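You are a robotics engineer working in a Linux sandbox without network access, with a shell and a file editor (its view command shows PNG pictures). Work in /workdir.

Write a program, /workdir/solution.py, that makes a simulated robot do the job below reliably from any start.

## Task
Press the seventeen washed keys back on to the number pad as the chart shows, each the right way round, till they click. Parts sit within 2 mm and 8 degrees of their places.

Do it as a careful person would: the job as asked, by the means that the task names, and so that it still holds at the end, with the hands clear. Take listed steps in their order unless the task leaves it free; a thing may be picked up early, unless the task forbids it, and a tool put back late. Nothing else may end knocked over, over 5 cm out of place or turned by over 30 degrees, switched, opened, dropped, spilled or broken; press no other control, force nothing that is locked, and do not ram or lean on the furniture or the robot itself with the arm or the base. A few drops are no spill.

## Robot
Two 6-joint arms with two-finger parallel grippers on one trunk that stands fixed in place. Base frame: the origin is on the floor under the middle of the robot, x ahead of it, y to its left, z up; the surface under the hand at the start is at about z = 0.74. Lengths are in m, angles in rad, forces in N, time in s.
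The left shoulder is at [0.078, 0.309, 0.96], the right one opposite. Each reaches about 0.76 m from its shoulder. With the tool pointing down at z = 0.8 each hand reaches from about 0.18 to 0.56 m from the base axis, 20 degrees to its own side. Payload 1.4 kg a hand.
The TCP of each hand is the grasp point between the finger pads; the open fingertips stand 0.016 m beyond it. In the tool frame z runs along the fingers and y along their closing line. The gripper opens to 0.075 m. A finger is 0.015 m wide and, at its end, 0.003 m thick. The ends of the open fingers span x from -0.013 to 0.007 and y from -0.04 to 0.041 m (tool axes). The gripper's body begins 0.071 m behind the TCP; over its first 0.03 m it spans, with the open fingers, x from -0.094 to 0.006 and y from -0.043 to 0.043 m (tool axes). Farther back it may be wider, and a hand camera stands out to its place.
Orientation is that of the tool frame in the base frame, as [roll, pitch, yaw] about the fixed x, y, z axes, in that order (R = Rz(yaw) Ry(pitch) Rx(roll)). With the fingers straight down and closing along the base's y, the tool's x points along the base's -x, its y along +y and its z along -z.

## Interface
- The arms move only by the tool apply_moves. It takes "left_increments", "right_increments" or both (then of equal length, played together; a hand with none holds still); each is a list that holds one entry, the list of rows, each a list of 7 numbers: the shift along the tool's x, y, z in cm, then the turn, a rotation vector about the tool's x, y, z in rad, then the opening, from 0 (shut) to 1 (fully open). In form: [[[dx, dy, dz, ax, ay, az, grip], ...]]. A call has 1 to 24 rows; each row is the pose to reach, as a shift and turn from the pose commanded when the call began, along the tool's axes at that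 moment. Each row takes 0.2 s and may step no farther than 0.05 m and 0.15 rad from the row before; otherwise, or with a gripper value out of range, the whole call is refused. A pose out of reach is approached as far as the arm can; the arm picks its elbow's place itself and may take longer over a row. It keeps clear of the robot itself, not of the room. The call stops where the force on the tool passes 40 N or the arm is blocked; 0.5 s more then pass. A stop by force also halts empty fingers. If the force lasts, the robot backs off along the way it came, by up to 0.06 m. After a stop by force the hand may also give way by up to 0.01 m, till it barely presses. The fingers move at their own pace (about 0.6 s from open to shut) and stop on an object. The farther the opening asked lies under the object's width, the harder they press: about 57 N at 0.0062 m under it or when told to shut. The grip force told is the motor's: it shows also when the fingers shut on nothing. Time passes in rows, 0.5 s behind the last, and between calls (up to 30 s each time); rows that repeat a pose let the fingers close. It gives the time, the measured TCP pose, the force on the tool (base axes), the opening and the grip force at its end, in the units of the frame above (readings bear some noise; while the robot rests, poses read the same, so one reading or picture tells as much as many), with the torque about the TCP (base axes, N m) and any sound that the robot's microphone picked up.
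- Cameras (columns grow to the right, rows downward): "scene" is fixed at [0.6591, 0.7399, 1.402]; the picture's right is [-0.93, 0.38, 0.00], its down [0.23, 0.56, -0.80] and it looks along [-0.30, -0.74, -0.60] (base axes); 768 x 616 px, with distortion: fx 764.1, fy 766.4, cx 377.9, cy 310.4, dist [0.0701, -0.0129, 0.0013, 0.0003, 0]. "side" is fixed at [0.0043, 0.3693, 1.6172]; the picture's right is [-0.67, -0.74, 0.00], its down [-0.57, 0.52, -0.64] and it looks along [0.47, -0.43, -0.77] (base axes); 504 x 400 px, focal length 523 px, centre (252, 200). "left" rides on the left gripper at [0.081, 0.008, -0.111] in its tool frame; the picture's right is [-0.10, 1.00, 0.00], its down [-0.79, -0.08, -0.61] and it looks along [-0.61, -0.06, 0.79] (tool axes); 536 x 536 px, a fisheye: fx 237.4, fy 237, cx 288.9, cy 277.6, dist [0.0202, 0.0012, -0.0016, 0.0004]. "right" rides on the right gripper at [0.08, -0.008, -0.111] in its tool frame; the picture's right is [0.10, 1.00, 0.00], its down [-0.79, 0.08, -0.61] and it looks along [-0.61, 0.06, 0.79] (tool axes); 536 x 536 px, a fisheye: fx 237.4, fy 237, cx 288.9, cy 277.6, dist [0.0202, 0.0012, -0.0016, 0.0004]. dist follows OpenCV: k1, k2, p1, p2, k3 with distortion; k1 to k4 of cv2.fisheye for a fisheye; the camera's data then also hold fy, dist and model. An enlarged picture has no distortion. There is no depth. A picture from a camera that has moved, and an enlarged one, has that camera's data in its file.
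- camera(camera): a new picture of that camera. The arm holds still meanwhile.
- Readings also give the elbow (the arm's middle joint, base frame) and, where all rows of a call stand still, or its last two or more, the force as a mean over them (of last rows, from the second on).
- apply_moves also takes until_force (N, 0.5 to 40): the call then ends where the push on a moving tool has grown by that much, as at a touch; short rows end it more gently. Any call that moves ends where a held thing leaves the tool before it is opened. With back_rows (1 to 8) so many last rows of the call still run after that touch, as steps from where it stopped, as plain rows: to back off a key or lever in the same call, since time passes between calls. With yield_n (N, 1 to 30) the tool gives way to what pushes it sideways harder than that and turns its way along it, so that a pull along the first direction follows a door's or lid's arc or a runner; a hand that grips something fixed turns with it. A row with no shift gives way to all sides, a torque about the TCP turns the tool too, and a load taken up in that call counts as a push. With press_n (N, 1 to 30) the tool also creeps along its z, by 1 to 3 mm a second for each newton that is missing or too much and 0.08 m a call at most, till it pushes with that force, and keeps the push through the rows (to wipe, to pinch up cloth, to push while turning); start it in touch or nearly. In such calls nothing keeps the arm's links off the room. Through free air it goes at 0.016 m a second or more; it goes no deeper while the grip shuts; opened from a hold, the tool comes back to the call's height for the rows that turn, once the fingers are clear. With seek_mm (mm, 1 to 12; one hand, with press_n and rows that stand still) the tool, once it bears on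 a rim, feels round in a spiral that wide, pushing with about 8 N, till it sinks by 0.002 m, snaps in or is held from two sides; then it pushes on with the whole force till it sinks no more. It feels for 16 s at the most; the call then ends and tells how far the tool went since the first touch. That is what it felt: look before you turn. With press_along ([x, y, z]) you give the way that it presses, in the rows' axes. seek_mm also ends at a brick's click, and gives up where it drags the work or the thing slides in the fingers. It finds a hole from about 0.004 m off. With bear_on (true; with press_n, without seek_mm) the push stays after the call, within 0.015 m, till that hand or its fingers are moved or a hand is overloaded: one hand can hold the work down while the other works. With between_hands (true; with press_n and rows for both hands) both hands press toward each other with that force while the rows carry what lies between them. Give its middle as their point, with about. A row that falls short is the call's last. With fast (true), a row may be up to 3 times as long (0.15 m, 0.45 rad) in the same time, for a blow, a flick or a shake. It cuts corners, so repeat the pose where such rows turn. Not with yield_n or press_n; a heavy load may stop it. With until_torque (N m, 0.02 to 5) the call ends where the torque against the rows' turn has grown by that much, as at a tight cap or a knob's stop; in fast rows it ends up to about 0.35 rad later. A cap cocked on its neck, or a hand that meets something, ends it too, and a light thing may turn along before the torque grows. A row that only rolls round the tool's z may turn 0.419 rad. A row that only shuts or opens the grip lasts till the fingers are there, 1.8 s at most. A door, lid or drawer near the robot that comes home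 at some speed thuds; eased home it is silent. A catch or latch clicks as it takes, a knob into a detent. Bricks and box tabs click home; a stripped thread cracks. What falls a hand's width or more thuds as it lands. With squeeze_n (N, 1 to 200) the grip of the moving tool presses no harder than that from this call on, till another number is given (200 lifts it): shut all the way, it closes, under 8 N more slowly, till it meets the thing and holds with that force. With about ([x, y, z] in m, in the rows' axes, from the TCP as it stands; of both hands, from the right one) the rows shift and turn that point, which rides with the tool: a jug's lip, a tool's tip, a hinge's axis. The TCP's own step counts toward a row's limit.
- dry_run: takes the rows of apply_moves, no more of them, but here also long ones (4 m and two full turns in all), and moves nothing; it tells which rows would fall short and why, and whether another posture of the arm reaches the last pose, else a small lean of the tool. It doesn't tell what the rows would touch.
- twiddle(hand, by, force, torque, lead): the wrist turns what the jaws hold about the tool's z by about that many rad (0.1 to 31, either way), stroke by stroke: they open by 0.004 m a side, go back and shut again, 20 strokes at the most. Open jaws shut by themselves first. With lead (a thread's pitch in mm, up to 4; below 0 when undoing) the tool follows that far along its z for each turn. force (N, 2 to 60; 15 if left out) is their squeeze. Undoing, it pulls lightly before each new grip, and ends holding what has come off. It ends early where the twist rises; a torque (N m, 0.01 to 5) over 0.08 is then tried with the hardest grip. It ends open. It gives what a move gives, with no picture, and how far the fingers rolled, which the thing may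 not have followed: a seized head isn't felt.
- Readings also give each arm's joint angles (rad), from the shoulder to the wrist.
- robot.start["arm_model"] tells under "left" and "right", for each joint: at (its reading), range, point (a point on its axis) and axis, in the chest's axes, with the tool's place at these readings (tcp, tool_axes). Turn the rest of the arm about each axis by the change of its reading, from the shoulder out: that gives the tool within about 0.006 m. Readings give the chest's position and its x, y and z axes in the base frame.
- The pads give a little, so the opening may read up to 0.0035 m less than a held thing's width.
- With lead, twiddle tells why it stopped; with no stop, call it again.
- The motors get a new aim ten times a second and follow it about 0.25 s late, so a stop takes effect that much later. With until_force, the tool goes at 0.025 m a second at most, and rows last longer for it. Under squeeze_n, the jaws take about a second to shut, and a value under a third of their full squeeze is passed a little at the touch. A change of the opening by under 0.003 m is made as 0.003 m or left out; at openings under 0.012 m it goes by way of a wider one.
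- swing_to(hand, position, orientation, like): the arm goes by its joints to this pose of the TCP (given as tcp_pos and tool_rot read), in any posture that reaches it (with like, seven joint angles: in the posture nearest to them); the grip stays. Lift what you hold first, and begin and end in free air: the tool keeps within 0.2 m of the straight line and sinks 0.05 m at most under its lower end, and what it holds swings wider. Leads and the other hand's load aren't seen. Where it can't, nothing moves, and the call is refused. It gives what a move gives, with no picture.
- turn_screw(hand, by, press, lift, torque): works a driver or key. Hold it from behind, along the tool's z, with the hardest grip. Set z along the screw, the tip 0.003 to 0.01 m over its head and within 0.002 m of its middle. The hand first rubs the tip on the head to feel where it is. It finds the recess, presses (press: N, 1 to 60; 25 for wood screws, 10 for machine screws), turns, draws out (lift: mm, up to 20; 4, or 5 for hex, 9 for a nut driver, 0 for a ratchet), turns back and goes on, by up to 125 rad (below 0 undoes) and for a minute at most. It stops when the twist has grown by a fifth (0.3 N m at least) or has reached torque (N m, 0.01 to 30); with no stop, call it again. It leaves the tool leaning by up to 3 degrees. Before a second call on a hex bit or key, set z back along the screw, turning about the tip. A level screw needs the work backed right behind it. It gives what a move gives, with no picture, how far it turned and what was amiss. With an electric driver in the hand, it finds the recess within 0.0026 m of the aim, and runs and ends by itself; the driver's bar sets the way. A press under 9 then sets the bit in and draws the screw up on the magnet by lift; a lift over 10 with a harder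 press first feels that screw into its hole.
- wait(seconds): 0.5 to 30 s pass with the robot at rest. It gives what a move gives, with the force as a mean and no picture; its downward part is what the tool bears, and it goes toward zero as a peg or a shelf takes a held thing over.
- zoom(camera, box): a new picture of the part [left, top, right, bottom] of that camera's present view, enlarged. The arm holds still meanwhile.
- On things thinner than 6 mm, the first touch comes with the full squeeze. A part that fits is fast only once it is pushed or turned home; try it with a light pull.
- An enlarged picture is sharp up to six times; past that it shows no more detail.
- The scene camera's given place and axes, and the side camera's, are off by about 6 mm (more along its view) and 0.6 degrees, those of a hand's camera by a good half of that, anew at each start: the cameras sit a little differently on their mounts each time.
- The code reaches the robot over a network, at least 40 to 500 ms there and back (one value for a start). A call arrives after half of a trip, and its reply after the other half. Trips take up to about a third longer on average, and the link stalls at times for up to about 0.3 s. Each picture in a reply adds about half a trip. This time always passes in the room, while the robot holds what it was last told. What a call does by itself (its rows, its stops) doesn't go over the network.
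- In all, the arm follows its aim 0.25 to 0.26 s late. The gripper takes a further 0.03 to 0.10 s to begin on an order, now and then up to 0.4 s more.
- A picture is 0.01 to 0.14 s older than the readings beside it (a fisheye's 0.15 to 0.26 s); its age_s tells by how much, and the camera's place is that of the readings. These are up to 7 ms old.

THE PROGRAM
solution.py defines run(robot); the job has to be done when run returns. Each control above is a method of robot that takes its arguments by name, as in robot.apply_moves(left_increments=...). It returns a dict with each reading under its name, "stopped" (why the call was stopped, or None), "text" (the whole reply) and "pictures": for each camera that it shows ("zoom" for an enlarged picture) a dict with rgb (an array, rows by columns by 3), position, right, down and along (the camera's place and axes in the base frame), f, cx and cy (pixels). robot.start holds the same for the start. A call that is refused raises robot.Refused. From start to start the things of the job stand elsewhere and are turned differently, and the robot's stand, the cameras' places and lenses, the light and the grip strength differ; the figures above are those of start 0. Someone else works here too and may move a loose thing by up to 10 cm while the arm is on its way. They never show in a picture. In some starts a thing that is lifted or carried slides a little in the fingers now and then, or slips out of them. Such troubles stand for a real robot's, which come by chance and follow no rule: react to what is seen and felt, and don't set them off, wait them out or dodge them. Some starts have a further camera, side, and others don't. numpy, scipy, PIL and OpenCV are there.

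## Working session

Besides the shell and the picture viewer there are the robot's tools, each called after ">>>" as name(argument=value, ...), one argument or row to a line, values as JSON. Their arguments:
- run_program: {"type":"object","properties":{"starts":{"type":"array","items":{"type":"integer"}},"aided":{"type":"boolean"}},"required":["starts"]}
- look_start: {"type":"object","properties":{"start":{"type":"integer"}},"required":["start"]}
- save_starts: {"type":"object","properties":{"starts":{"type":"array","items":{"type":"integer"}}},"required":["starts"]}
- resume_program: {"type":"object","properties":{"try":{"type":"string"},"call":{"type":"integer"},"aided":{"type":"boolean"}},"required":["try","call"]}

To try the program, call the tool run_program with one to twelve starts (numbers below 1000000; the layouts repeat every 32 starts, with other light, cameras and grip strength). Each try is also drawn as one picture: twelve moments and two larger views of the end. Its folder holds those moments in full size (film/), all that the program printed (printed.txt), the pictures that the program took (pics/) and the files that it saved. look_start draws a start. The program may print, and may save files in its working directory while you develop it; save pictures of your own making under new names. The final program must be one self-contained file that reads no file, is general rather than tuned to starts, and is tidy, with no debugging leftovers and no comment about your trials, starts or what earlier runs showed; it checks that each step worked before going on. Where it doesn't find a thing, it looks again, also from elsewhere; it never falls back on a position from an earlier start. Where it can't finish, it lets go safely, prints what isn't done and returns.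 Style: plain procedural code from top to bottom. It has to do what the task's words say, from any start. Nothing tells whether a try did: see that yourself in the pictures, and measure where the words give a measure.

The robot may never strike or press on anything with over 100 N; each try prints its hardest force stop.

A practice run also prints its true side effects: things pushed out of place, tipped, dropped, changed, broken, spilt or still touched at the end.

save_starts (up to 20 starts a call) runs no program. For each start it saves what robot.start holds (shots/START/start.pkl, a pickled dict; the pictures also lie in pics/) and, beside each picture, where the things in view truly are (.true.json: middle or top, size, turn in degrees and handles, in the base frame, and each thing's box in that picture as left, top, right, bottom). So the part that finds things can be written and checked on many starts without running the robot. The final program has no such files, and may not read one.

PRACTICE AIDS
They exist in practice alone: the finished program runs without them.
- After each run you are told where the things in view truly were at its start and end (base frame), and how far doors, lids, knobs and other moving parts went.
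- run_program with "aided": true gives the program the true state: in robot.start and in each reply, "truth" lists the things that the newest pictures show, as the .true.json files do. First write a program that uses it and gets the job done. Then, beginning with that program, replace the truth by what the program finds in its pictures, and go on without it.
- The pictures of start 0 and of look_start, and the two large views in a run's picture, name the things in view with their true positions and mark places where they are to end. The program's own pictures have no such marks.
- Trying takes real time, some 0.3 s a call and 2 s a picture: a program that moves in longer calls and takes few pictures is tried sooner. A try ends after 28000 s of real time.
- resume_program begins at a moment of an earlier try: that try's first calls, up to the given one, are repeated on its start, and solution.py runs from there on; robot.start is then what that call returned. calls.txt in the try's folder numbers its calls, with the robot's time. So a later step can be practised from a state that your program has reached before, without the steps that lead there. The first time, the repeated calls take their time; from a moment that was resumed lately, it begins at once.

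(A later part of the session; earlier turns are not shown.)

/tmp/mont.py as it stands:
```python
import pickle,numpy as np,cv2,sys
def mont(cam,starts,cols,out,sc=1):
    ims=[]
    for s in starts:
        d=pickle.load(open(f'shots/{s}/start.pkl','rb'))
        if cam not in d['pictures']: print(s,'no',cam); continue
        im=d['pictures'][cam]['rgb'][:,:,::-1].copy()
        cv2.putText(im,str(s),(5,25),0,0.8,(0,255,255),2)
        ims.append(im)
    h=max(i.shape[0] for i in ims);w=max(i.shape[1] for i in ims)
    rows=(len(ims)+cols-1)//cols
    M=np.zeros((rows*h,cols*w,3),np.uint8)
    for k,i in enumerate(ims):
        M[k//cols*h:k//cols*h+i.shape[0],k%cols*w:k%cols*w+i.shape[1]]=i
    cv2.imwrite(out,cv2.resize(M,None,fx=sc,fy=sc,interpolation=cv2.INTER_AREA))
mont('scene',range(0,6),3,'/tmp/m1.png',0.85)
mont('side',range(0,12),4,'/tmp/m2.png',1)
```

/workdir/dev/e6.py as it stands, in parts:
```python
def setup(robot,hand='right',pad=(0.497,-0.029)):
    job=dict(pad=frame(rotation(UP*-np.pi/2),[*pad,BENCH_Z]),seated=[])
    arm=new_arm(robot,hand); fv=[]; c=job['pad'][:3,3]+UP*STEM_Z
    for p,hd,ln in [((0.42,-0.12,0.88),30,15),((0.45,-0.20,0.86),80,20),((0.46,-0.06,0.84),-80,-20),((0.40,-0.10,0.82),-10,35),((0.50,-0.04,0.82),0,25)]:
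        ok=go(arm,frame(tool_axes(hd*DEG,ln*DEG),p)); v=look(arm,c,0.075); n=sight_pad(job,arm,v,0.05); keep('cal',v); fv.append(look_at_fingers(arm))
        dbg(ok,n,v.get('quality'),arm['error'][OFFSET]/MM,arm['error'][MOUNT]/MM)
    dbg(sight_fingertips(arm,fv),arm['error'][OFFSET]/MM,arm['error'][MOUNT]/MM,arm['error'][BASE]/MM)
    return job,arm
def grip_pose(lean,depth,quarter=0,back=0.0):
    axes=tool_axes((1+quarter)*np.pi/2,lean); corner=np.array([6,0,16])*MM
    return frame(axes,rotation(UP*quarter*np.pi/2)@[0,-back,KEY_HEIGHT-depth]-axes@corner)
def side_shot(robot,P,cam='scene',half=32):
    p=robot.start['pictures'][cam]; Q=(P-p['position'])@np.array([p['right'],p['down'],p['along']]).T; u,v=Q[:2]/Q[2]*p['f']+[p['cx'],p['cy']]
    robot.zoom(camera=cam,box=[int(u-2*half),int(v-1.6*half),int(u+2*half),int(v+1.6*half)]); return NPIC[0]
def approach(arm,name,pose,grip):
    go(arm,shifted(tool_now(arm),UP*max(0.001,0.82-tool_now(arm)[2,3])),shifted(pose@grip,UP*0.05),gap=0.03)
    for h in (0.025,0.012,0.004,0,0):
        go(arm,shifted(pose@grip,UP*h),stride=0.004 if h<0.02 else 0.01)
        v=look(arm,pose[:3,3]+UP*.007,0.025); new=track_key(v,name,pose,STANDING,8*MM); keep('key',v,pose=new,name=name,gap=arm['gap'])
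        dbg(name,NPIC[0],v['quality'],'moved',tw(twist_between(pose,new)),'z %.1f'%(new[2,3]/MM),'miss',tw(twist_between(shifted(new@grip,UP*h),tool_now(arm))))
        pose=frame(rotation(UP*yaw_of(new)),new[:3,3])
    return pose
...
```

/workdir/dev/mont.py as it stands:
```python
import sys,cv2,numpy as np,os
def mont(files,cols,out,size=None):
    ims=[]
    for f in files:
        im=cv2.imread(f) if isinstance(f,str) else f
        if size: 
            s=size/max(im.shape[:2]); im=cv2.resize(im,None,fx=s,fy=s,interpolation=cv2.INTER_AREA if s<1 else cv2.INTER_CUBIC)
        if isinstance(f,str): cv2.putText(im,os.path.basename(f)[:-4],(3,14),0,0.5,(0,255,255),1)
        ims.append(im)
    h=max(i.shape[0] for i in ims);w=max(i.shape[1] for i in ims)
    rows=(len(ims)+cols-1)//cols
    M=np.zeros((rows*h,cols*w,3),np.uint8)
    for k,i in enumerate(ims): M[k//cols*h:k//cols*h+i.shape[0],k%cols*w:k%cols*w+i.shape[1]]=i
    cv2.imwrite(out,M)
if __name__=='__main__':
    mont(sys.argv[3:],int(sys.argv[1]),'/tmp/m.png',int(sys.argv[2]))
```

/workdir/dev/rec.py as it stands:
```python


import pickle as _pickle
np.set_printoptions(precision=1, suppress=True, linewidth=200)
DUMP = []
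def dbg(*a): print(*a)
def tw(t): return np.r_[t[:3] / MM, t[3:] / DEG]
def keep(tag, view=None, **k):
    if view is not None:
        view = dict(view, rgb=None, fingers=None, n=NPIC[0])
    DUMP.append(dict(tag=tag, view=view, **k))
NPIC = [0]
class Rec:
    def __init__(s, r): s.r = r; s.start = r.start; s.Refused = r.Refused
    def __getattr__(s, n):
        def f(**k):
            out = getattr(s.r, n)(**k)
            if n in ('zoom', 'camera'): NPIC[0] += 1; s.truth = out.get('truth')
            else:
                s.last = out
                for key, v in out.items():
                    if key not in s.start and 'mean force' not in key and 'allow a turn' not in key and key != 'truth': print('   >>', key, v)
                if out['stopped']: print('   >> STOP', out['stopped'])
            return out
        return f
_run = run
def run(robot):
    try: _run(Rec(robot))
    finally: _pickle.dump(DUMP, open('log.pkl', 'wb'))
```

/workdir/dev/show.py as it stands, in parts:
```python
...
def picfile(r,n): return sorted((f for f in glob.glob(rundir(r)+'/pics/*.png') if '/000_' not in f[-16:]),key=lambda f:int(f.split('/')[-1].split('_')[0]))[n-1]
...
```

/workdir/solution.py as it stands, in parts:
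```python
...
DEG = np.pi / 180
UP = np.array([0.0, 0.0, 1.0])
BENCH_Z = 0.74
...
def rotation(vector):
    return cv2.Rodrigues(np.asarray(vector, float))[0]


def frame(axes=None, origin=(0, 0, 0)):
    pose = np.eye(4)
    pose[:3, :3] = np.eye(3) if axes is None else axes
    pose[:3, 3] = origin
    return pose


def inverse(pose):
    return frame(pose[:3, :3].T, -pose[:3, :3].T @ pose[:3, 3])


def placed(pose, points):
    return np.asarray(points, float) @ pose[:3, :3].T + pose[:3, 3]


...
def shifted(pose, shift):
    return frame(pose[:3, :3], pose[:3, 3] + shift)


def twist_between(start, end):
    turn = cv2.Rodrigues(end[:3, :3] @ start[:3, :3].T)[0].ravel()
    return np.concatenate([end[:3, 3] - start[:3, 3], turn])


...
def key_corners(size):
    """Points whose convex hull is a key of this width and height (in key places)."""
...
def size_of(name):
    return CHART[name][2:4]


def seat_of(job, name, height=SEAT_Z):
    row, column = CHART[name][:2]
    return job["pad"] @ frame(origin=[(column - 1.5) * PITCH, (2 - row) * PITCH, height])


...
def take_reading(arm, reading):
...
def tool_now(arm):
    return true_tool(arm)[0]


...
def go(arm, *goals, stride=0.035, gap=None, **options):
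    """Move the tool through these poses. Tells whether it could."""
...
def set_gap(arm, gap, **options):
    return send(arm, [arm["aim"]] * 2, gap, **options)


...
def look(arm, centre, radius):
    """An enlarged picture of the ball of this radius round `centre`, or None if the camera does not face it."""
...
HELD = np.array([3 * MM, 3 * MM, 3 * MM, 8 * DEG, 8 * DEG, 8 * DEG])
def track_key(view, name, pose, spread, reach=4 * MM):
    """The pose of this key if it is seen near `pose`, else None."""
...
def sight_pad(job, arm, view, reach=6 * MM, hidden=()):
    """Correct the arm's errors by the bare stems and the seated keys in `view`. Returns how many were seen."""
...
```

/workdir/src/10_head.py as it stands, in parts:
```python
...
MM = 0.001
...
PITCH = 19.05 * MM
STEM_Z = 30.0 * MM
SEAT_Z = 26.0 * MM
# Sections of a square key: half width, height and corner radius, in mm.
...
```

View /workdir/start0/pics/000_scene.png

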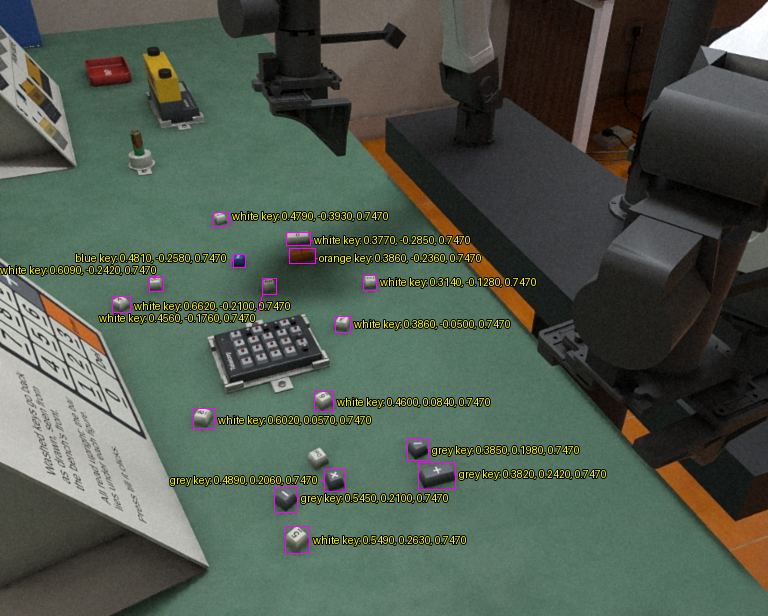

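```bash
cd /workdir && ls runs/011_start0 runs/011_start0/pics | head -50; cat runs/011_start0/printed.txt; python dev/show.py 11 4 380 1 3 5 7 9 10 11 12
```

```text
runs/011_start0:
calls.txt
film
film.png
log.pkl
pics
printed.txt
solution.py

runs/011_start0/pics:
000_left.json
000_left.png
000_right.json
000_right.png
000_scene.json
000_scene.png
000_side.json
000_side.png
002_zoom.json
002_zoom.png
003_zoom.json
003_zoom.png
006_zoom.json
006_zoom.png
007_zoom.json
007_zoom.png
011_zoom.json
011_zoom.png
012_zoom.json
012_zoom.png
015_zoom.json
015_zoom.png
016_zoom.json
016_zoom.png
018_zoom.json
018_zoom.png
019_zoom.json
019_zoom.png
023_zoom.json
023_zoom.png
025_zoom.json
025_zoom.png
True 17 0.11 [  0.   -5.9  -3.  -37.7 -36.5  36.5] [ 0.4  0.1  0.1 -0.5 -0.8  0.3]
True 17 0.18 [  0.   -9.5  -1.  -41.9 -44.4  20.7] [-1.5 -0.4  0.7  1.8  3.4  0.5]
True 17 0.12 [  0.   -8.2  -0.5 -42.2 -45.7  19.1] [-2.2 -0.8 -0.1 -0.3  2.7  0.6]
True 13 0.2 [  0.   -6.9  12.7 -57.1 -45.9  38.5] [-2.7 -0.1  3.   0.6  5.3  0.4]
True 17 0.2 [  0.   -9.3  12.2 -57.  -46.5  37.6] [-2.8 -0.2  2.9  0.5  5.8  0.4]
True [  0.   -9.1   4.2 -54.4 -44.   40.2] [-3.3  0.   5.3  0.6  3.7 -0.1] [-12.7  -6.1   3.5  -1.1  -5.1  -7.3]
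2 11 (0.98, 0.62) moved [4.5 1.7 2.4 0.1 0.3 0.4] z 742.4 miss [-5.3 -1.3 -3.4 -0.2 -0.  -0.3]
Traceback (most recent call last):
  File "solution.py", line 750, in run
    try: _run(Rec(robot))
         ~~~~^^^^^^^^^^^^
  File "solution.py", line 713, in run
    pose=approach(arm,name,pose,grip); held=inverse(tool_now(arm))@pose
  File "solution.py", line 706, in approach
    dbg(name,NPIC[0],v['quality'],'moved',tw(twist_between(pose,new)),'z %.1f'%(new[2,3]/MM),'miss',tw(twist_between(shifted(new@grip,UP*h),tool_now(arm))))
                                             ~~~~~~~~~~~~~^^^^^^^^^^
  File "solution.py", line 117, in twist_between
    turn = cv2.Rodrigues(end[:3, :3] @ start[:3, :3].T)[0].ravel()
                         ~~~^^^^^^^^
TypeError: 'NoneType' object is not subscriptable
```

View /tmp/m.png

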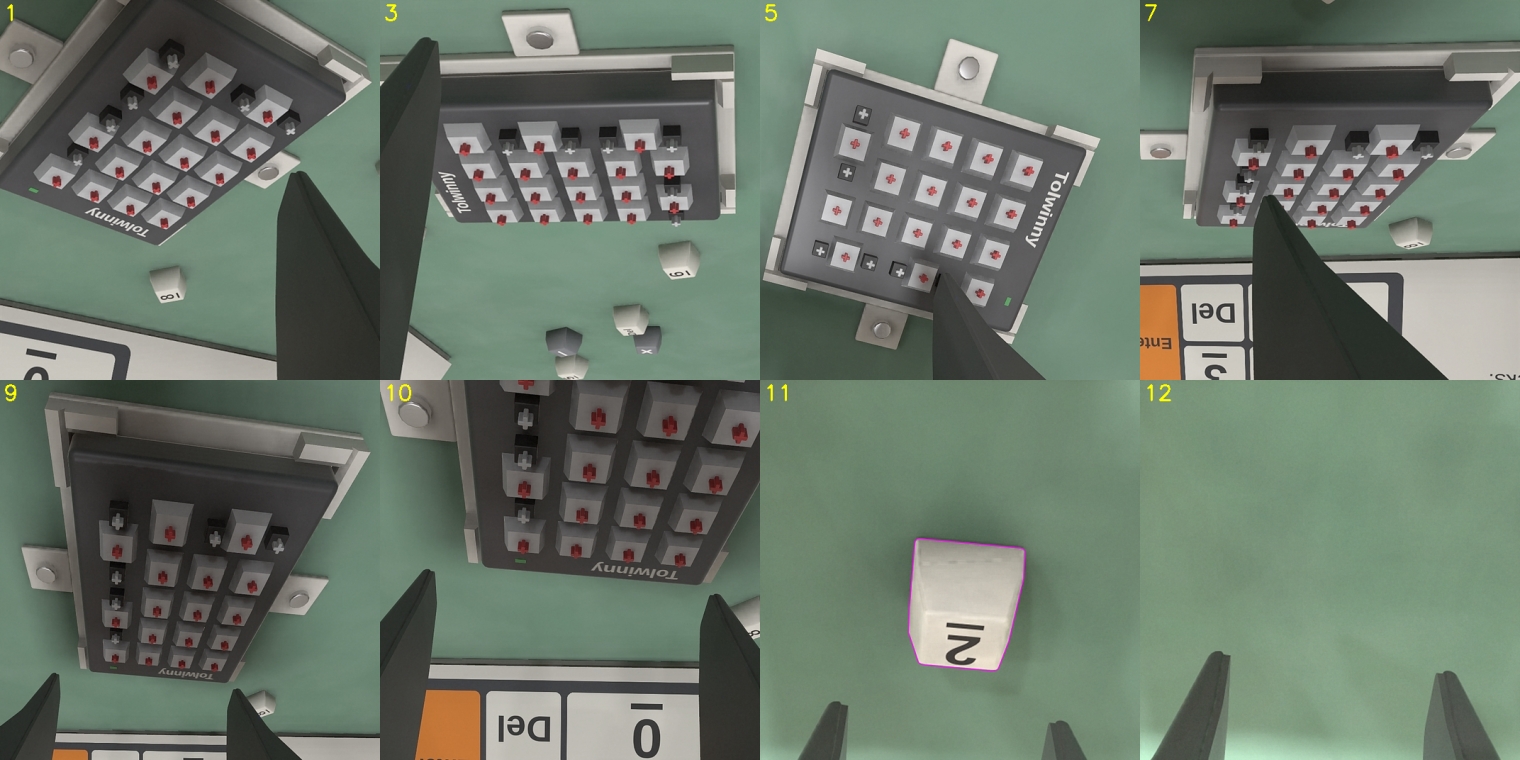

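```bash
cd /workdir && python - <<'E'
s=open('dev/e6.py').read()
s=s.replace("""def approach(arm,name,pose,grip):
""","""NAMES='Num / x - 7 8 9 + 4 5 6 1 2 3 Enter 0'.split()
def true_key(robot,name):
    robot.camera(camera='scene'); T=dict(zip(NAMES,robot.truth)); t=T[name]; dbg('  truth',name,len(robot.truth),{k:t[k] for k in t if k not in('box',)})
    return frame(rotation(UP*t['yaw']*DEG),[*t['centre'][:2],BENCH_Z])
def approach(arm,name,pose,grip):
""")
s=s.replace("""        dbg(name,NPIC[0],v['quality'],'moved'""","""        if new is None: return approach(arm,name,true_key(arm['robot'],name),grip)
        dbg(name,NPIC[0],v['quality'],'moved'""")
open('dev/e6.py','w').write(s)
E
cat src/*.py dev/e6.py dev/rec.py > solution.py; head -c 700 shots/0/pics/*scene.true.json
```

```text
{"time_s": 0.0, "things": [{"name": "blue key", "centre": [0.481, -0.258, 0.747], "size": [0.018, 0.018, 0.014], "yaw": -112.0, "tilt": 0, "foot_top_z": [0.74, 0.754], "box": [233, 254, 245, 267]}, {"name": "grey key", "centre": [0.385, 0.198, 0.747], "size": [0.018, 0.018, 0.014], "yaw": -81.0, "tilt": 0, "foot_top_z": [0.74, 0.754], "box": [407, 438, 428, 460]}, {"name": "grey key", "centre": [0.489, 0.206, 0.747], "size": [0.018, 0.018, 0.014], "yaw": -91.0, "tilt": 0, "foot_top_z": [0.74, 0.754], "box": [324, 469, 345, 491]}, {"name": "grey key", "centre": [0.545, 0.21, 0.747], "size": [0.018, 0.018, 0.014], "yaw": -62.0, "tilt": 0, "foot_top_z": [0.74, 0.754], "box": [274, 487, 297, 512
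```

>>> run_program(
  starts=[0],
  aided=true,
)

```text
start 0: the program ran to its end; ended at 133 s after 93 calls; force stops 0; side effects: none; picture: runs/012_start0/film.png
truly, at the start (base frame, m): blue key middle [0.481, -0.258, 0.747], turned -112.0 degrees; grey key middle [0.385, 0.198, 0.747], turned -81.0 degrees; grey key middle [0.489, 0.206, 0.747], turned -91.0 degrees; grey key middle [0.545, 0.21, 0.747], turned -62.0 degrees; white key middle [0.314, -0.128, 0.747], turned -107.0 degrees; white key middle [0.602, 0.057, 0.747], turned -128.0 degrees; white key middle [0.609, -0.242, 0.747], turned -104.0 degrees; grey key middle [0.382, 0.242, 0.747], turned -94.0 degrees; white key middle [0.662, -0.21, 0.747], turned -150.0 degrees; white key middle [0.549, 0.263, 0.747], turned -65.0 degrees; white key middle [0.46, 0.084, 0.747], turned -74.0 degrees; white key middle [0.479, -0.393, 0.747], turned -82.0 degrees; white key middle [0.456, -0.176, 0.747], turned -98.0 degrees; white key middle [0.386, -0.05, 0.747], turned -38.0 degrees; orange key middle [0.386, -0.236, 0.747], turned -95.0 degrees; white key middle [0.377, -0.285, 0.747], turned -14.0 degrees
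truly, at the end (base frame, m): blue key middle [0.48, -0.258, 0.747], turned -112.0 degrees; grey key middle [0.385, 0.198, 0.747], turned -81.0 degrees; grey key middle [0.489, 0.206, 0.747], turned -91.0 degrees; grey key middle [0.545, 0.21, 0.747], turned -62.0 degrees; white key middle [0.314, -0.128, 0.747], turned -107.0 degrees; white key middle [0.602, 0.057, 0.747], turned -128.0 degrees; white key middle [0.609, -0.242, 0.747], turned -104.0 degrees; grey key middle [0.382, 0.242, 0.747], turned -94.0 degrees; white key middle [0.662, -0.21, 0.747], turned -150.0 degrees; white key middle [0.549, 0.263, 0.747], turned -65.0 degrees; white key middle [0.46, 0.084, 0.747], turned -74.0 degrees; white key middle [0.478, -0.391, 0.747], turned -81.0 degrees; white key middle [0.457, -0.176, 0.747], turned -98.0 degrees; white key middle [0.384, -0.052, 0.747], turned -38.0 degrees; orange key middle [0.386, -0.236, 0.747], turned -95.0 degrees; white key middle [0.377, -0.285, 0.747], turned -14.0 degrees
0.  -0.3 -0.1  0.2] corner in key [ 0.1 -1.4  9. ] 0.015
 held 17 (0.86, 0.57) [ 0.3  0.5 -0.3 -0.5 -0.2 -0. ] corner in key [ 0.2 -1.8  9.2] 0.015
1 19 (0.98, 0.75) moved [ 4.3 -0.8  2.8 -0.1  0.7  0.7] z 742.8 miss [-4.2  2.  -3.2  0.1 -0.7 -0.6]
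1 20 (0.97, 0.81) moved [ 0.2  0.  -0.2 -0.3  0.8  0.2] z 742.6 miss [ 0.1  0.7 -0.4  0.1 -0.8 -0.2]
1 21 (0.95, 0.77) moved [-0.6  0.   0.2 -0.1  0.9  0.1] z 742.7 miss [-0.9  1.8 -1.2  0.3 -0.8  0.2]
1 22 (0.95, 0.68) moved [ 0.3 -0.3 -0.  -0.2  0.8  0. ] z 742.7 miss [ 0.2  0.7 -0.5  0.1 -0.9  0.1]
1 23 (0.96, 0.65) moved [-0.6  0.3 -0.3 -0.2  0.9  0. ] z 742.4 miss [-2.   1.3 -0.9  0.3 -0.3  0. ]
gap 0.0168 14.6
 held 24 (0.89, 0.47) [-1.9  0.1  0.6 -1.3  1.4  0.2] corner in key [ 0.1 -3.8  5.1] 0.0168
 held 25 (0.88, 0.53) [-1.9  0.4  0.4 -1.4  1.3  0. ] corner in key [ 0.1 -4.1  5.3] 0.0168
Num 27 (0.96, 0.63) moved [ 4.  -1.3  2.2  0.3  0.6  0.2] z 742.2 miss [-5.1  1.6 -3.1 -0.2 -0.2 -0.2]
Num 28 (0.95, 0.63) moved [-0.   0.5  0.   0.5  1.3 -0. ] z 742.2 miss [-0.2 -0.1  0.  -0.7 -1.1  0.2]
Num 29 (0.94, 0.68) moved [-0.7  0.4  0.1  0.5  1.2  0. ] z 742.3 miss [-0.7 -0.2 -0.4 -0.5 -1.2 -0.2]
Num 30 (0.92, 0.59) moved [ 0.1 -0.4 -0.1  0.5  1.1  0.1] z 742.2 miss [-0.5 -0.2  0.4 -0.5 -0.9 -0.3]
Num 31 (0.93, 0.63) moved [ 0.3 -0.1  0.2  0.4  1.  -0. ] z 742.4 miss [ 1.2 -0.   0.9 -0.5 -1.3 -0. ]
gap 0.0174 14.8
 held 32 (0.91, 0.54) [-0.5 -0.5  0.3 -1.8 -0.8  0.5] corner in key [ 0.1 -0.1  3.3] 0.0174
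 held 33 (0.91, 0.53) [-0.5 -0.6  0.4 -1.8 -0.9  0.6] corner in key [0.1 0.  3.2] 0.0174
  truth 3 16 {'name': 'white key', 'centre': [0.386, -0.05, 0.747], 'size': [0.018, 0.018, 0.014], 'yaw': -38.0, 'tilt': 0, 'foot_top_z': [0.74, 0.754]}
3 37 (0.98, 0.64) moved [ 2.9  3.2  3.  -0.1  0.6  0.1] z 743.0 miss [-2.5 -4.  -3.6  0.1 -0.4 -0.2]
3 38 (0.98, 0.7) moved [-1.3  1.2 -0.3 -0.2  0.6  0.3] z 742.7 miss [-0.8 -2.2  0.1  0.1 -0.4 -0.1]
3 39 (0.96, 0.65) moved [ 0.9 -1.4  0.2 -0.3  0.7 -0. ] z 742.9 miss [-0.5 -0.7 -0.2  0.3 -0.7 -0.2]
3 40 (0.95, 0.52) moved [-0.9  0.9 -0.  -0.3  0.7  0.3] z 742.9 miss [-0.6 -1.1 -0.7 -0.  -0.7  0.1]
3 41 (0.95, 0.61) moved [ 0.2 -0.  -0.2 -0.3  0.7  0. ] z 742.8 miss [-0.7 -0.7 -0.6  0.2 -0.6 -0.3]
gap 0.0144 30.9
 held 42 (0.79, 0.56) [-0.1 -0.   0.1 -1.3  0.5  0. ] corner in key [ 0.1 -2.9  8.9] 0.0144
 held 43 (0.79, 0.5) [-0.2  0.9 -0.5 -1.3  0.2 -0.3] corner in key [ 0.2 -3.8  9.5] 0.0144
[[-12.2 -35.2 -19.7 -26.8 -23.7 -15.1]
 [ 10.4  23.6  16.6  18.6  23.6  15.6]]
```

```bash
cd /workdir && sed -n 6,16p runs/012_start0/printed.txt; python dev/show.py 12 4 400 15 17 25 33 18 26 34 44 35 43
```

```text
True [  0.   -6.8   2.2 -52.5 -43.7  37.4] [-3.3 -0.1  5.3 -0.1  3.4 -0.1] [-13.5  -5.2   3.7  -0.8  -3.3 -10.4]
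2 11 (0.98, 0.67) moved [3.8 1.8 2.4 0.  0.4 0.4] z 742.4 miss [-4.6 -0.1 -2.7  0.  -0.3 -0.3]
2 12 (0.98, 0.69) moved [ 0.1 -0.2  0.2  0.1  0.4  0.1] z 742.6 miss [ 0.7  1.8  0.9  0.  -0.6  0.3]
2 13 (0.97, 0.59) moved [-0.2  0.6 -0.2  0.1  0.5  0.1] z 742.5 miss [-1.   1.1 -0.1 -0.  -0.7  0.1]
2 14 (0.96, 0.54) moved [ 0.3 -1.4 -0.1  0.1  0.5 -0. ] z 742.4 miss [ 0.7  1.6 -0.3 -0.  -0.6  0. ]
2 15 (0.97, 0.52) moved [-0.  -0.4  0.2  0.1  0.4 -0.1] z 742.6 miss [ 0.5 -0.5 -0.7 -0.1 -0.5 -0.1]
gap 0.015 11.6
 held 16 (0.86, 0.51) [ 0.4  0.2 -0.  -0.3 -0.1  0.2] corner in key [ 0.1 -1.4  9. ] 0.015
 held 17 (0.86, 0.57) [ 0.3  0.5 -0.3 -0.5 -0.2 -0. ] corner in key [ 0.2 -1.8  9.2] 0.015
1 19 (0.98, 0.75) moved [ 4.3 -0.8  2.8 -0.1  0.7  0.7] z 742.8 miss [-4.2  2.  -3.2  0.1 -0.7 -0.6]
1 20 (0.97, 0.81) moved [ 0.2  0.  -0.2 -0.3  0.8  0.2] z 742.6 miss [ 0.1  0.7 -0.4  0.1 -0.8 -0.2]
```

View /tmp/m.png

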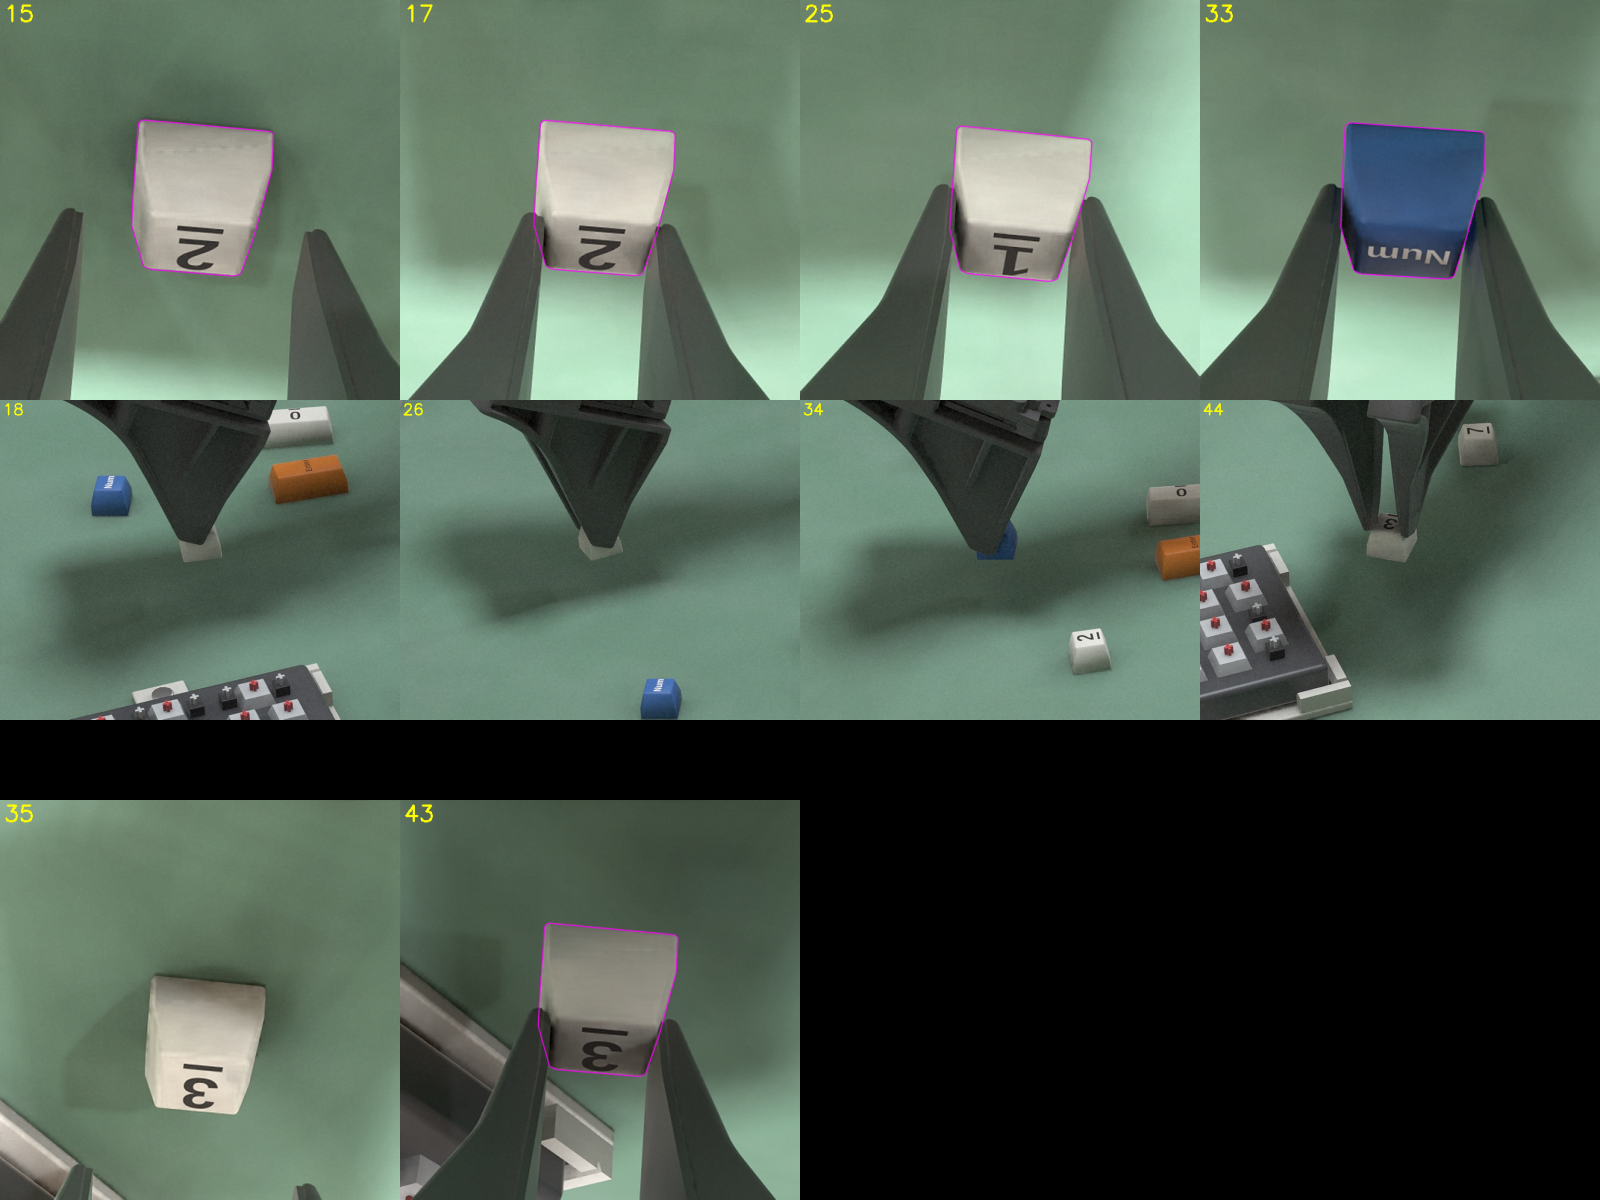

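```bash
cd /workdir && sed -i 's/^STEM_Z = 30.0/STEM_Z = 27.5/; s/^SEAT_Z = 26.0/SEAT_Z = 23.5/' src/10_head.py && python - <<'E'
s=open('dev/e6.py').read()
s=s[:s.index('def run(robot)')]
s+='''
def take(arm,name,T,depth=4,sq=15,lean=25,quarter=0):
    t=T[name]; pose=frame(rotation(UP*t['yaw']*DEG),[t['centre'][0]+.003,t['centre'][1],BENCH_Z]); grip=grip_pose(lean*DEG,depth*MM,quarter,back=1*MM)
    pose=approach(arm,name,pose,grip); held=inverse(tool_now(arm))@pose
    set_gap(arm,0,squeeze_n=sq); go(arm,shifted(tool_now(arm),UP*0.05),stride=0.02)
    g=tool_now(arm)@held; v=look(arm,g[:3,3]+UP*.007,0.025); new=track_key(v,name,g,HELD); keep('held',v,pose=new,name=name,gap=arm['gap'])
    arm['held']=inverse(tool_now(arm))@new; dbg(' held',NPIC[0],v['quality'],arm['gap'],'corner',placed(inverse(arm['held']),[.006,0,.016])/MM)
def see(job,arm,name,tag=''):
    g=tool_now(arm)@arm['held']; v=look(arm,g[:3,3],0.05); n=sight_pad(job,arm,v,hidden=[placed(g,key_corners(size_of(name)))]); q=v.get('quality')
    g=tool_now(arm)@arm['held']; new=track_key(v,name,g,HELD); keep('held',v,pose=new,name=name,gap=arm['gap']); S=inverse(seat_of(job,name,0)); r=arm['robot'].last
    dbg(tag,NPIC[0],n,q,v['quality'],'bytool',tw(twist_between(np.eye(4),S@g)),'seen',None if new is None else tw(twist_between(np.eye(4),S@new)),'F',r[arm['hand']+'_wrist_force'],'gap',arm['gap'])
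    return new
'''
open('dev/lib7.py','w').write(s)
open('dev/e7.py','w').write('''
def run(robot):
    job,arm=setup(robot); T=dict(zip(NAMES,robot.start['truth']))
    for name,off in (('Num',(0,0)),('2',(0,0))):
        take(arm,name,T)
        def at(h): return seat_of(job,name,h*MM)@frame(origin=[off[0]*MM,off[1]*MM,0])@inverse(arm['held'])
        go(arm,at(50),at(42)); see(job,arm,name,'42')
        for h in (34,31,29,27,25,23,21):
            go(arm,at(h),stride=0.002); see(job,arm,name,h)
            if h in (29,25,21): side_shot(robot,seat_of(job,name)[:3,3],half=32)
        down=(tool_now(arm)[:3,:3].T@-UP).tolist()
        for F in (4,10,18):
            r=robot.apply_moves(right_increments=[[[0,0,0,0,0,0,0]]*8],press_n=F,press_along=down); take_reading(arm,r); dbg(r['text'][:1500] if F==18 else '')
            see(job,arm,name,'F%d'%F)
        side_shot(robot,seat_of(job,name)[:3,3])
        set_gap(arm,0.02); see(job,arm,name,'open')
        go(arm,shifted(tool_now(arm),UP*0.02),stride=0.01); side_shot(robot,seat_of(job,name)[:3,3])
        v=look(arm,seat_of(job,name)[:3,3],0.05); sight_pad(job,arm,v); new=track_key(v,name,seat_of(job,name),HELD);keep('held',v,pose=new,name=name,gap=arm['gap'])
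        if new is not None: dbg('final',NPIC[0],tw(twist_between(np.eye(4),inverse(seat_of(job,name,0))@new)))
        job['seated'].append(name)
''')
E
cat src/*.py dev/lib7.py dev/e7.py dev/rec.py > solution.py
```

```text
(no output)
```

>>> run_program(
  starts=[0],
  aided=true,
)

```text
start 0: the program crashed; ended at 121 s after 76 calls; force stops 0; side effects: none; picture: runs/013_start0/film.png
truly, at the start (base frame, m): blue key middle [0.481, -0.258, 0.747], turned -112.0 degrees; grey key middle [0.385, 0.198, 0.747], turned -81.0 degrees; grey key middle [0.489, 0.206, 0.747], turned -91.0 degrees; grey key middle [0.545, 0.21, 0.747], turned -62.0 degrees; white key middle [0.314, -0.128, 0.747], turned -107.0 degrees; white key middle [0.602, 0.057, 0.747], turned -128.0 degrees; white key middle [0.609, -0.242, 0.747], turned -104.0 degrees; grey key middle [0.382, 0.242, 0.747], turned -94.0 degrees; white key middle [0.662, -0.21, 0.747], turned -150.0 degrees; white key middle [0.549, 0.263, 0.747], turned -65.0 degrees; white key middle [0.46, 0.084, 0.747], turned -74.0 degrees; white key middle [0.479, -0.393, 0.747], turned -82.0 degrees; white key middle [0.456, -0.176, 0.747], turned -98.0 degrees; white key middle [0.386, -0.05, 0.747], turned -38.0 degrees; orange key middle [0.386, -0.236, 0.747], turned -95.0 degrees; white key middle [0.377, -0.285, 0.747], turned -14.0 degrees
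truly, at the end (base frame, m): blue key middle [0.552, 0.049, 0.748], turned -121.0 degrees; grey key middle [0.385, 0.198, 0.747], turned -81.0 degrees; grey key middle [0.489, 0.206, 0.747], turned -91.0 degrees; grey key middle [0.545, 0.21, 0.747], turned -62.0 degrees; white key middle [0.314, -0.128, 0.747], turned -107.0 degrees; white key middle [0.602, 0.057, 0.747], turned -128.0 degrees; white key middle [0.609, -0.242, 0.747], turned -104.0 degrees; grey key middle [0.382, 0.242, 0.747], turned -94.0 degrees; white key middle [0.662, -0.21, 0.747], turned -150.0 degrees; white key middle [0.549, 0.263, 0.747], turned -65.0 degrees; white key middle [0.46, 0.084, 0.747], turned -74.0 degrees; white key middle [0.479, -0.393, 0.747], turned -82.0 degrees; white key middle [0.456, -0.176, 0.747], turned -98.0 degrees; white key middle [0.386, -0.05, 0.747], turned -38.0 degrees; orange key middle [0.386, -0.236, 0.747], turned -95.0 degrees; white key middle [0.377, -0.285, 0.747], turned -14.0 degrees
ft_tcp_pos: [0.2821, 0.4321, 0.9793]
left_tool_rot: [-3.135, -0.032, -3.126]
left_wrist_force: [0.1, 1.1, 0.1]
left_mean force: [0.01, 0.18, 0.11]
left_wrist_torque: [0.0, 0.01, -0.01]
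left_finger_gap: 0.075
left_gripper_force: 0.1
left_joint angles: [-0.459, 0.124, 0.0, 1.702, 1.346, 1.578, -0.443]
left_elbow: [0.107, 0.323, 1.2221]
right_tcp_pos: [0.5804, 0.0053, 0.7704]
right_tool_rot: [3.137, 0.62, 3.129]
right_wrist_force: [1.7, 2.3, 0.0]
right_mean force: [0.04, -0.31, 9.83]
right_wrist_torque: [-0.02, -0.02, -0.05]
right_finger_gap: 0.0
right_gripper_force: 0.0
right_joint angles: [0.586, 1.222, 0.0, 0.812, 0.574, 1.899, 0.506]
right_elbow: [0.2829, -0.1518, 1.0499]
right joints allow a turn about the tool's z of: [1.571, -2.618]
chest position: [-0.0001, 0.0001, 0.96]
chest axes: [[1.0, 0.0, 0.0], [0.0, 1.0, 0.0], [0.0, 0.0, 1.0]]
stopped in row 8 (right hand): the held thing left the tool; the commanded pose is now the measured one
F18 30 0 None (0.05, 0.07) bytool [-11.4  49.3  12.   10.4   4.8  -1.6] seen None F [1.7, 2.3, 0.0] gap 0.0
open 32 0 None (0.44, 0.12) bytool [-11.9  49.9  12.4  10.5   4.8  -1.7] seen None F [-0.8, -1.7, 0.7] gap 0.0201
2 35 (0.96, 0.38) moved [ 3.4  1.7 -0.1  0.4  0.7  0. ] z 739.9 miss [ 32.2  10.4 -32.5   4.3 -10.4  -1. ]
2 36 (0.96, 0.54) moved [-1.4 -0.1 -1.1  0.2  0.9 -0.7] z 738.8 miss [ 42.9  14.4 -20.1   4.2 -11.8  -0.2]
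2 37 (0.96, 0.59) moved [ 0.3 -0.6 -0.   0.3  1.  -0.1] z 738.7 miss [ 43.1  14.6 -12.5   3.5 -12.   -0.2]
2 38 (0.96, 0.61) moved [-0.1  0.4  0.1  0.3  1.   0. ] z 738.8 miss [ 43.3  14.6  -8.6   3.4 -11.7  -0.3]
2 39 (0.96, 0.6) moved [ 0.  -0.3  0.1  0.3  0.9  0. ] z 738.9 miss [ 43.3  14.7  -8.4   3.3 -11.6  -0.3]
Traceback (most recent call last):
  File "solution.py", line 773, in run
    try: _run(Rec(robot))
         ~~~~^^^^^^^^^^^^
  File "solution.py", line 730, in run
    take(arm,name,T)
    ~~~~^^^^^^^^^^^^
  File "solution.py", line 720, in take
    arm['held']=inverse(tool_now(arm))@new; dbg(' held',NPIC[0],v['quality'],arm['gap'],'corner',placed(inverse(arm['held']),[.006,0,.016])/MM)
                ~~~~~~~~~~~~~~~~~~~~~~^~~~
ValueError: matmul: Input operand 1 does not have enough dimensions (has 0, gufunc core with signature (n?,k),(k,m?)->(n?,m?) requires 1)
```

```bash
cd /workdir && sed -n 12,30p runs/013_start0/printed.txt | cut -c1-220; python dev/show.py 13 4 400 17 19 20 21 23 24 26 27 28 29 30 31
```

```text
 held 16 (0.93, 0.51) 0.015 corner [ 0.1 -1.1  9.4]
42 17 9 0.23 (0.94, 0.53) bytool [ 0.4 -0.9 43.3 -0.1 -0.2  0. ] seen [ 0.4 -0.6 43.1 -0.3 -0.   0.2] F [-1.4, -0.8, -0.2] gap 0.015
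34 18 8 0.12 (0.94, 0.56) bytool [-1.3  0.8 36.2  0.1  0.2  0.1] seen [-1.3  1.  35.9 -0.1  0.2  0.1] F [-3.9, -2.0, -0.1] gap 0.015
31 19 8 0.2 (0.94, 0.57) bytool [-2.   1.8 36.5  0.5  0.4  0.1] seen [-2.   2.1 36.2  0.2  0.6  0.6] F [0.3, 1.3, 0.9] gap 0.015
29 20 8 0.23 (0.94, 0.52) bytool [-1.8  1.5 32.2  0.6  0.4  0.1] seen [-1.7  1.7 31.9  0.4  0.4  0.1] F [4.0, 2.0, 0.5] gap 0.015
27 22 8 0.2 (0.94, 0.57) bytool [-1.7  1.5 31.9  0.6  0.5  0.1] seen [-1.6  1.7 31.7  0.3  0.4 -0. ] F [1.4, 1.4, -0.6] gap 0.015
25 23 8 0.1 (0.94, 0.52) bytool [-1.6  1.3 31.7  0.5  0.4  0.1] seen [-1.6  1.6 31.4  0.2  0.5  0.2] F [-0.2, -0.8, 0.9] gap 0.015
23 25 7 0.22 (0.94, 0.49) bytool [-2.8  3.2 30.   0.8  0.7  0.1] seen [-2.7  3.2 29.8  0.1  0.5 -0.1] F [-0.8, -0.4, 2.2] gap 0.015
21 26 7 0.14 (0.9, 0.54) bytool [-3.1  3.7 29.7  1.   0.6  0. ] seen [-2.9  2.9 29.7 -3.8  0.1  0.1] F [-1.4, -1.4, 2.0] gap 0.015

F4 28 6 0.38 (0.2, 0.25) bytool [-4.2  7.3 28.2  1.9  1.1 -0.1] seen None F [2.1, 0.6, 3.6] gap 0.0147

F10 29 0 9.6 (-0.02, 0.24) bytool [-6.8 12.9 23.5  3.5  2.1 -0.1] seen None F [0.9, 0.3, 10.4] gap 0.0147
   >> stopped in row 8 (right hand) the held thing left the tool; the commanded pose is now the measured one
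   >> STOP stopped in row 8 (right hand): the held thing left the tool; the commanded pose is now the measured one
t: 81.8
left_tcp_pos: [0.2821, 0.4321, 0.9793]
left_tool_rot: [-3.135, -0.032, -3.126]
left_wrist_force: [0.1, 1.1, 0.1]
```

View /tmp/m.png

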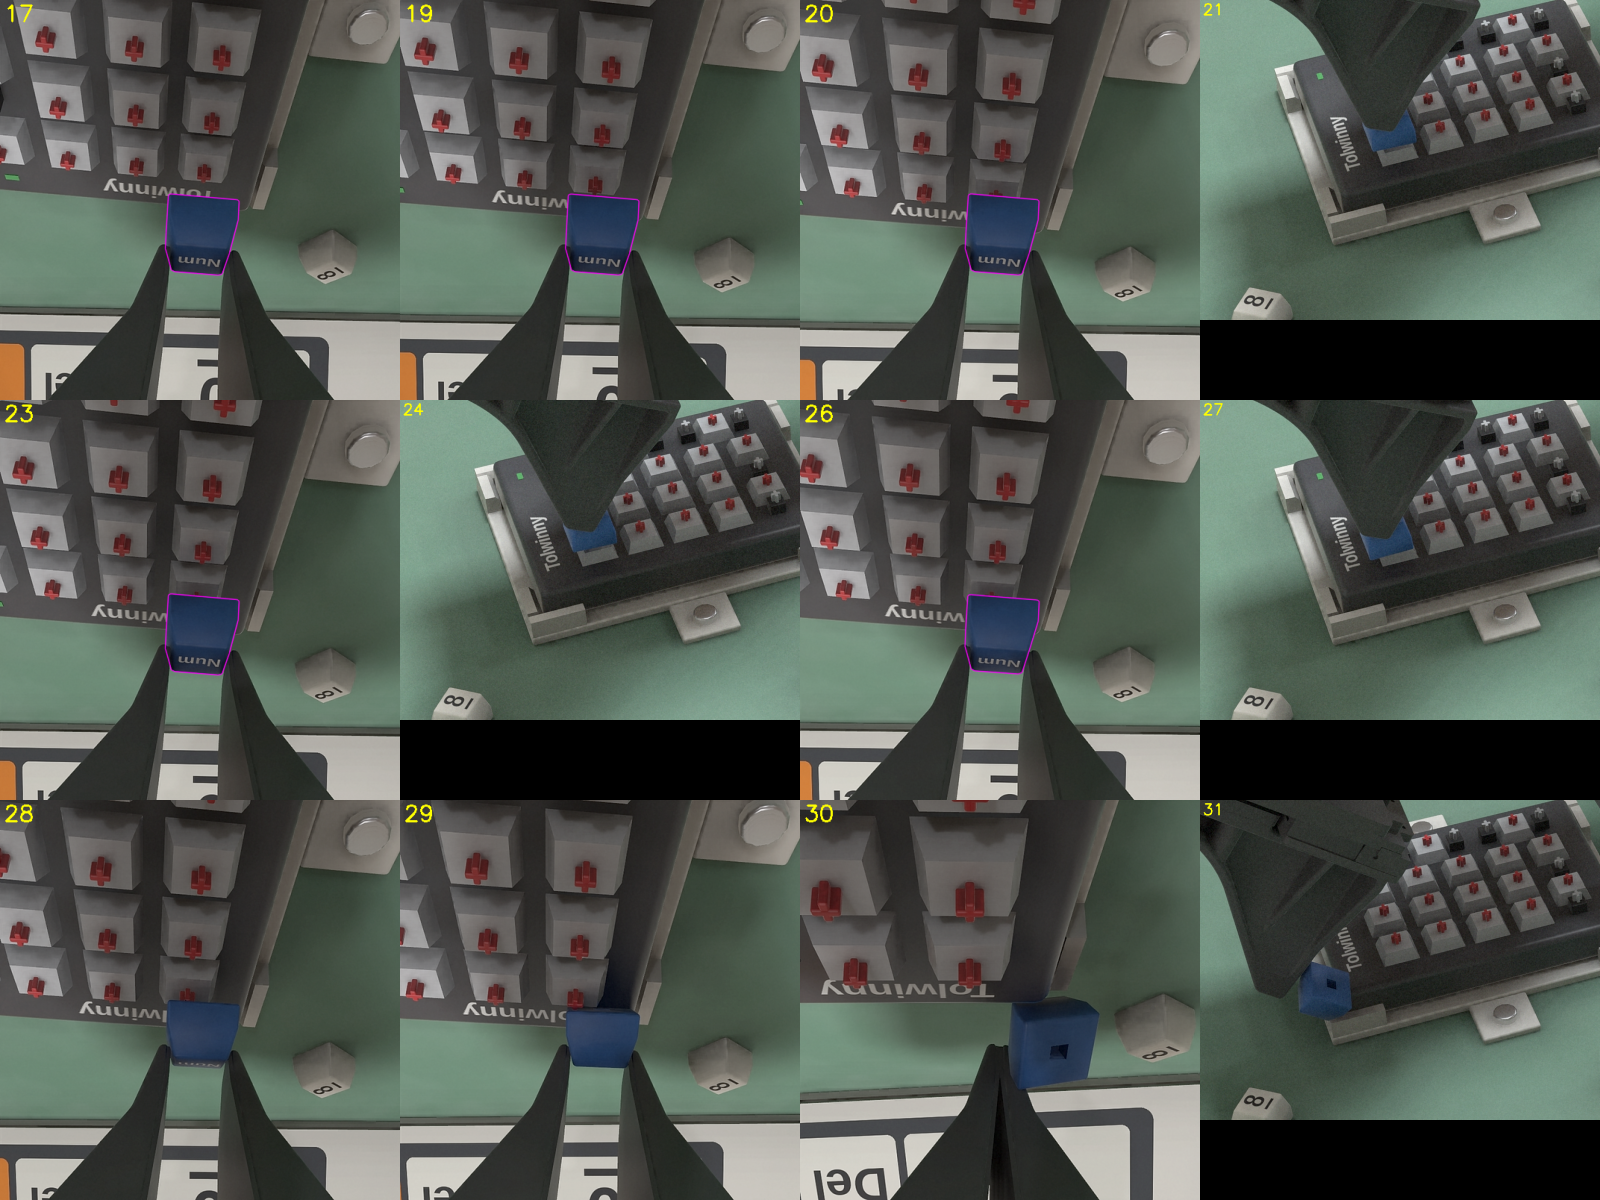

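```bash
cd /workdir && python - <<'E'
import sys; sys.path.insert(0,'dev')
from show import *
a=cv2.imread(picfile(13,30)); b=cv2.imread(picfile(13,31)); c=cv2.imread(picfile(13,32))
def g(im): return (255*(im/im.max())**0.6).astype(np.uint8)
mont([g(a[260:400,270:410]),g(b[300:440,170:310]),g(a[90:270,140:320]),g(c)],4,'/tmp/m.png',480)
E
```

```text
(no output)
```

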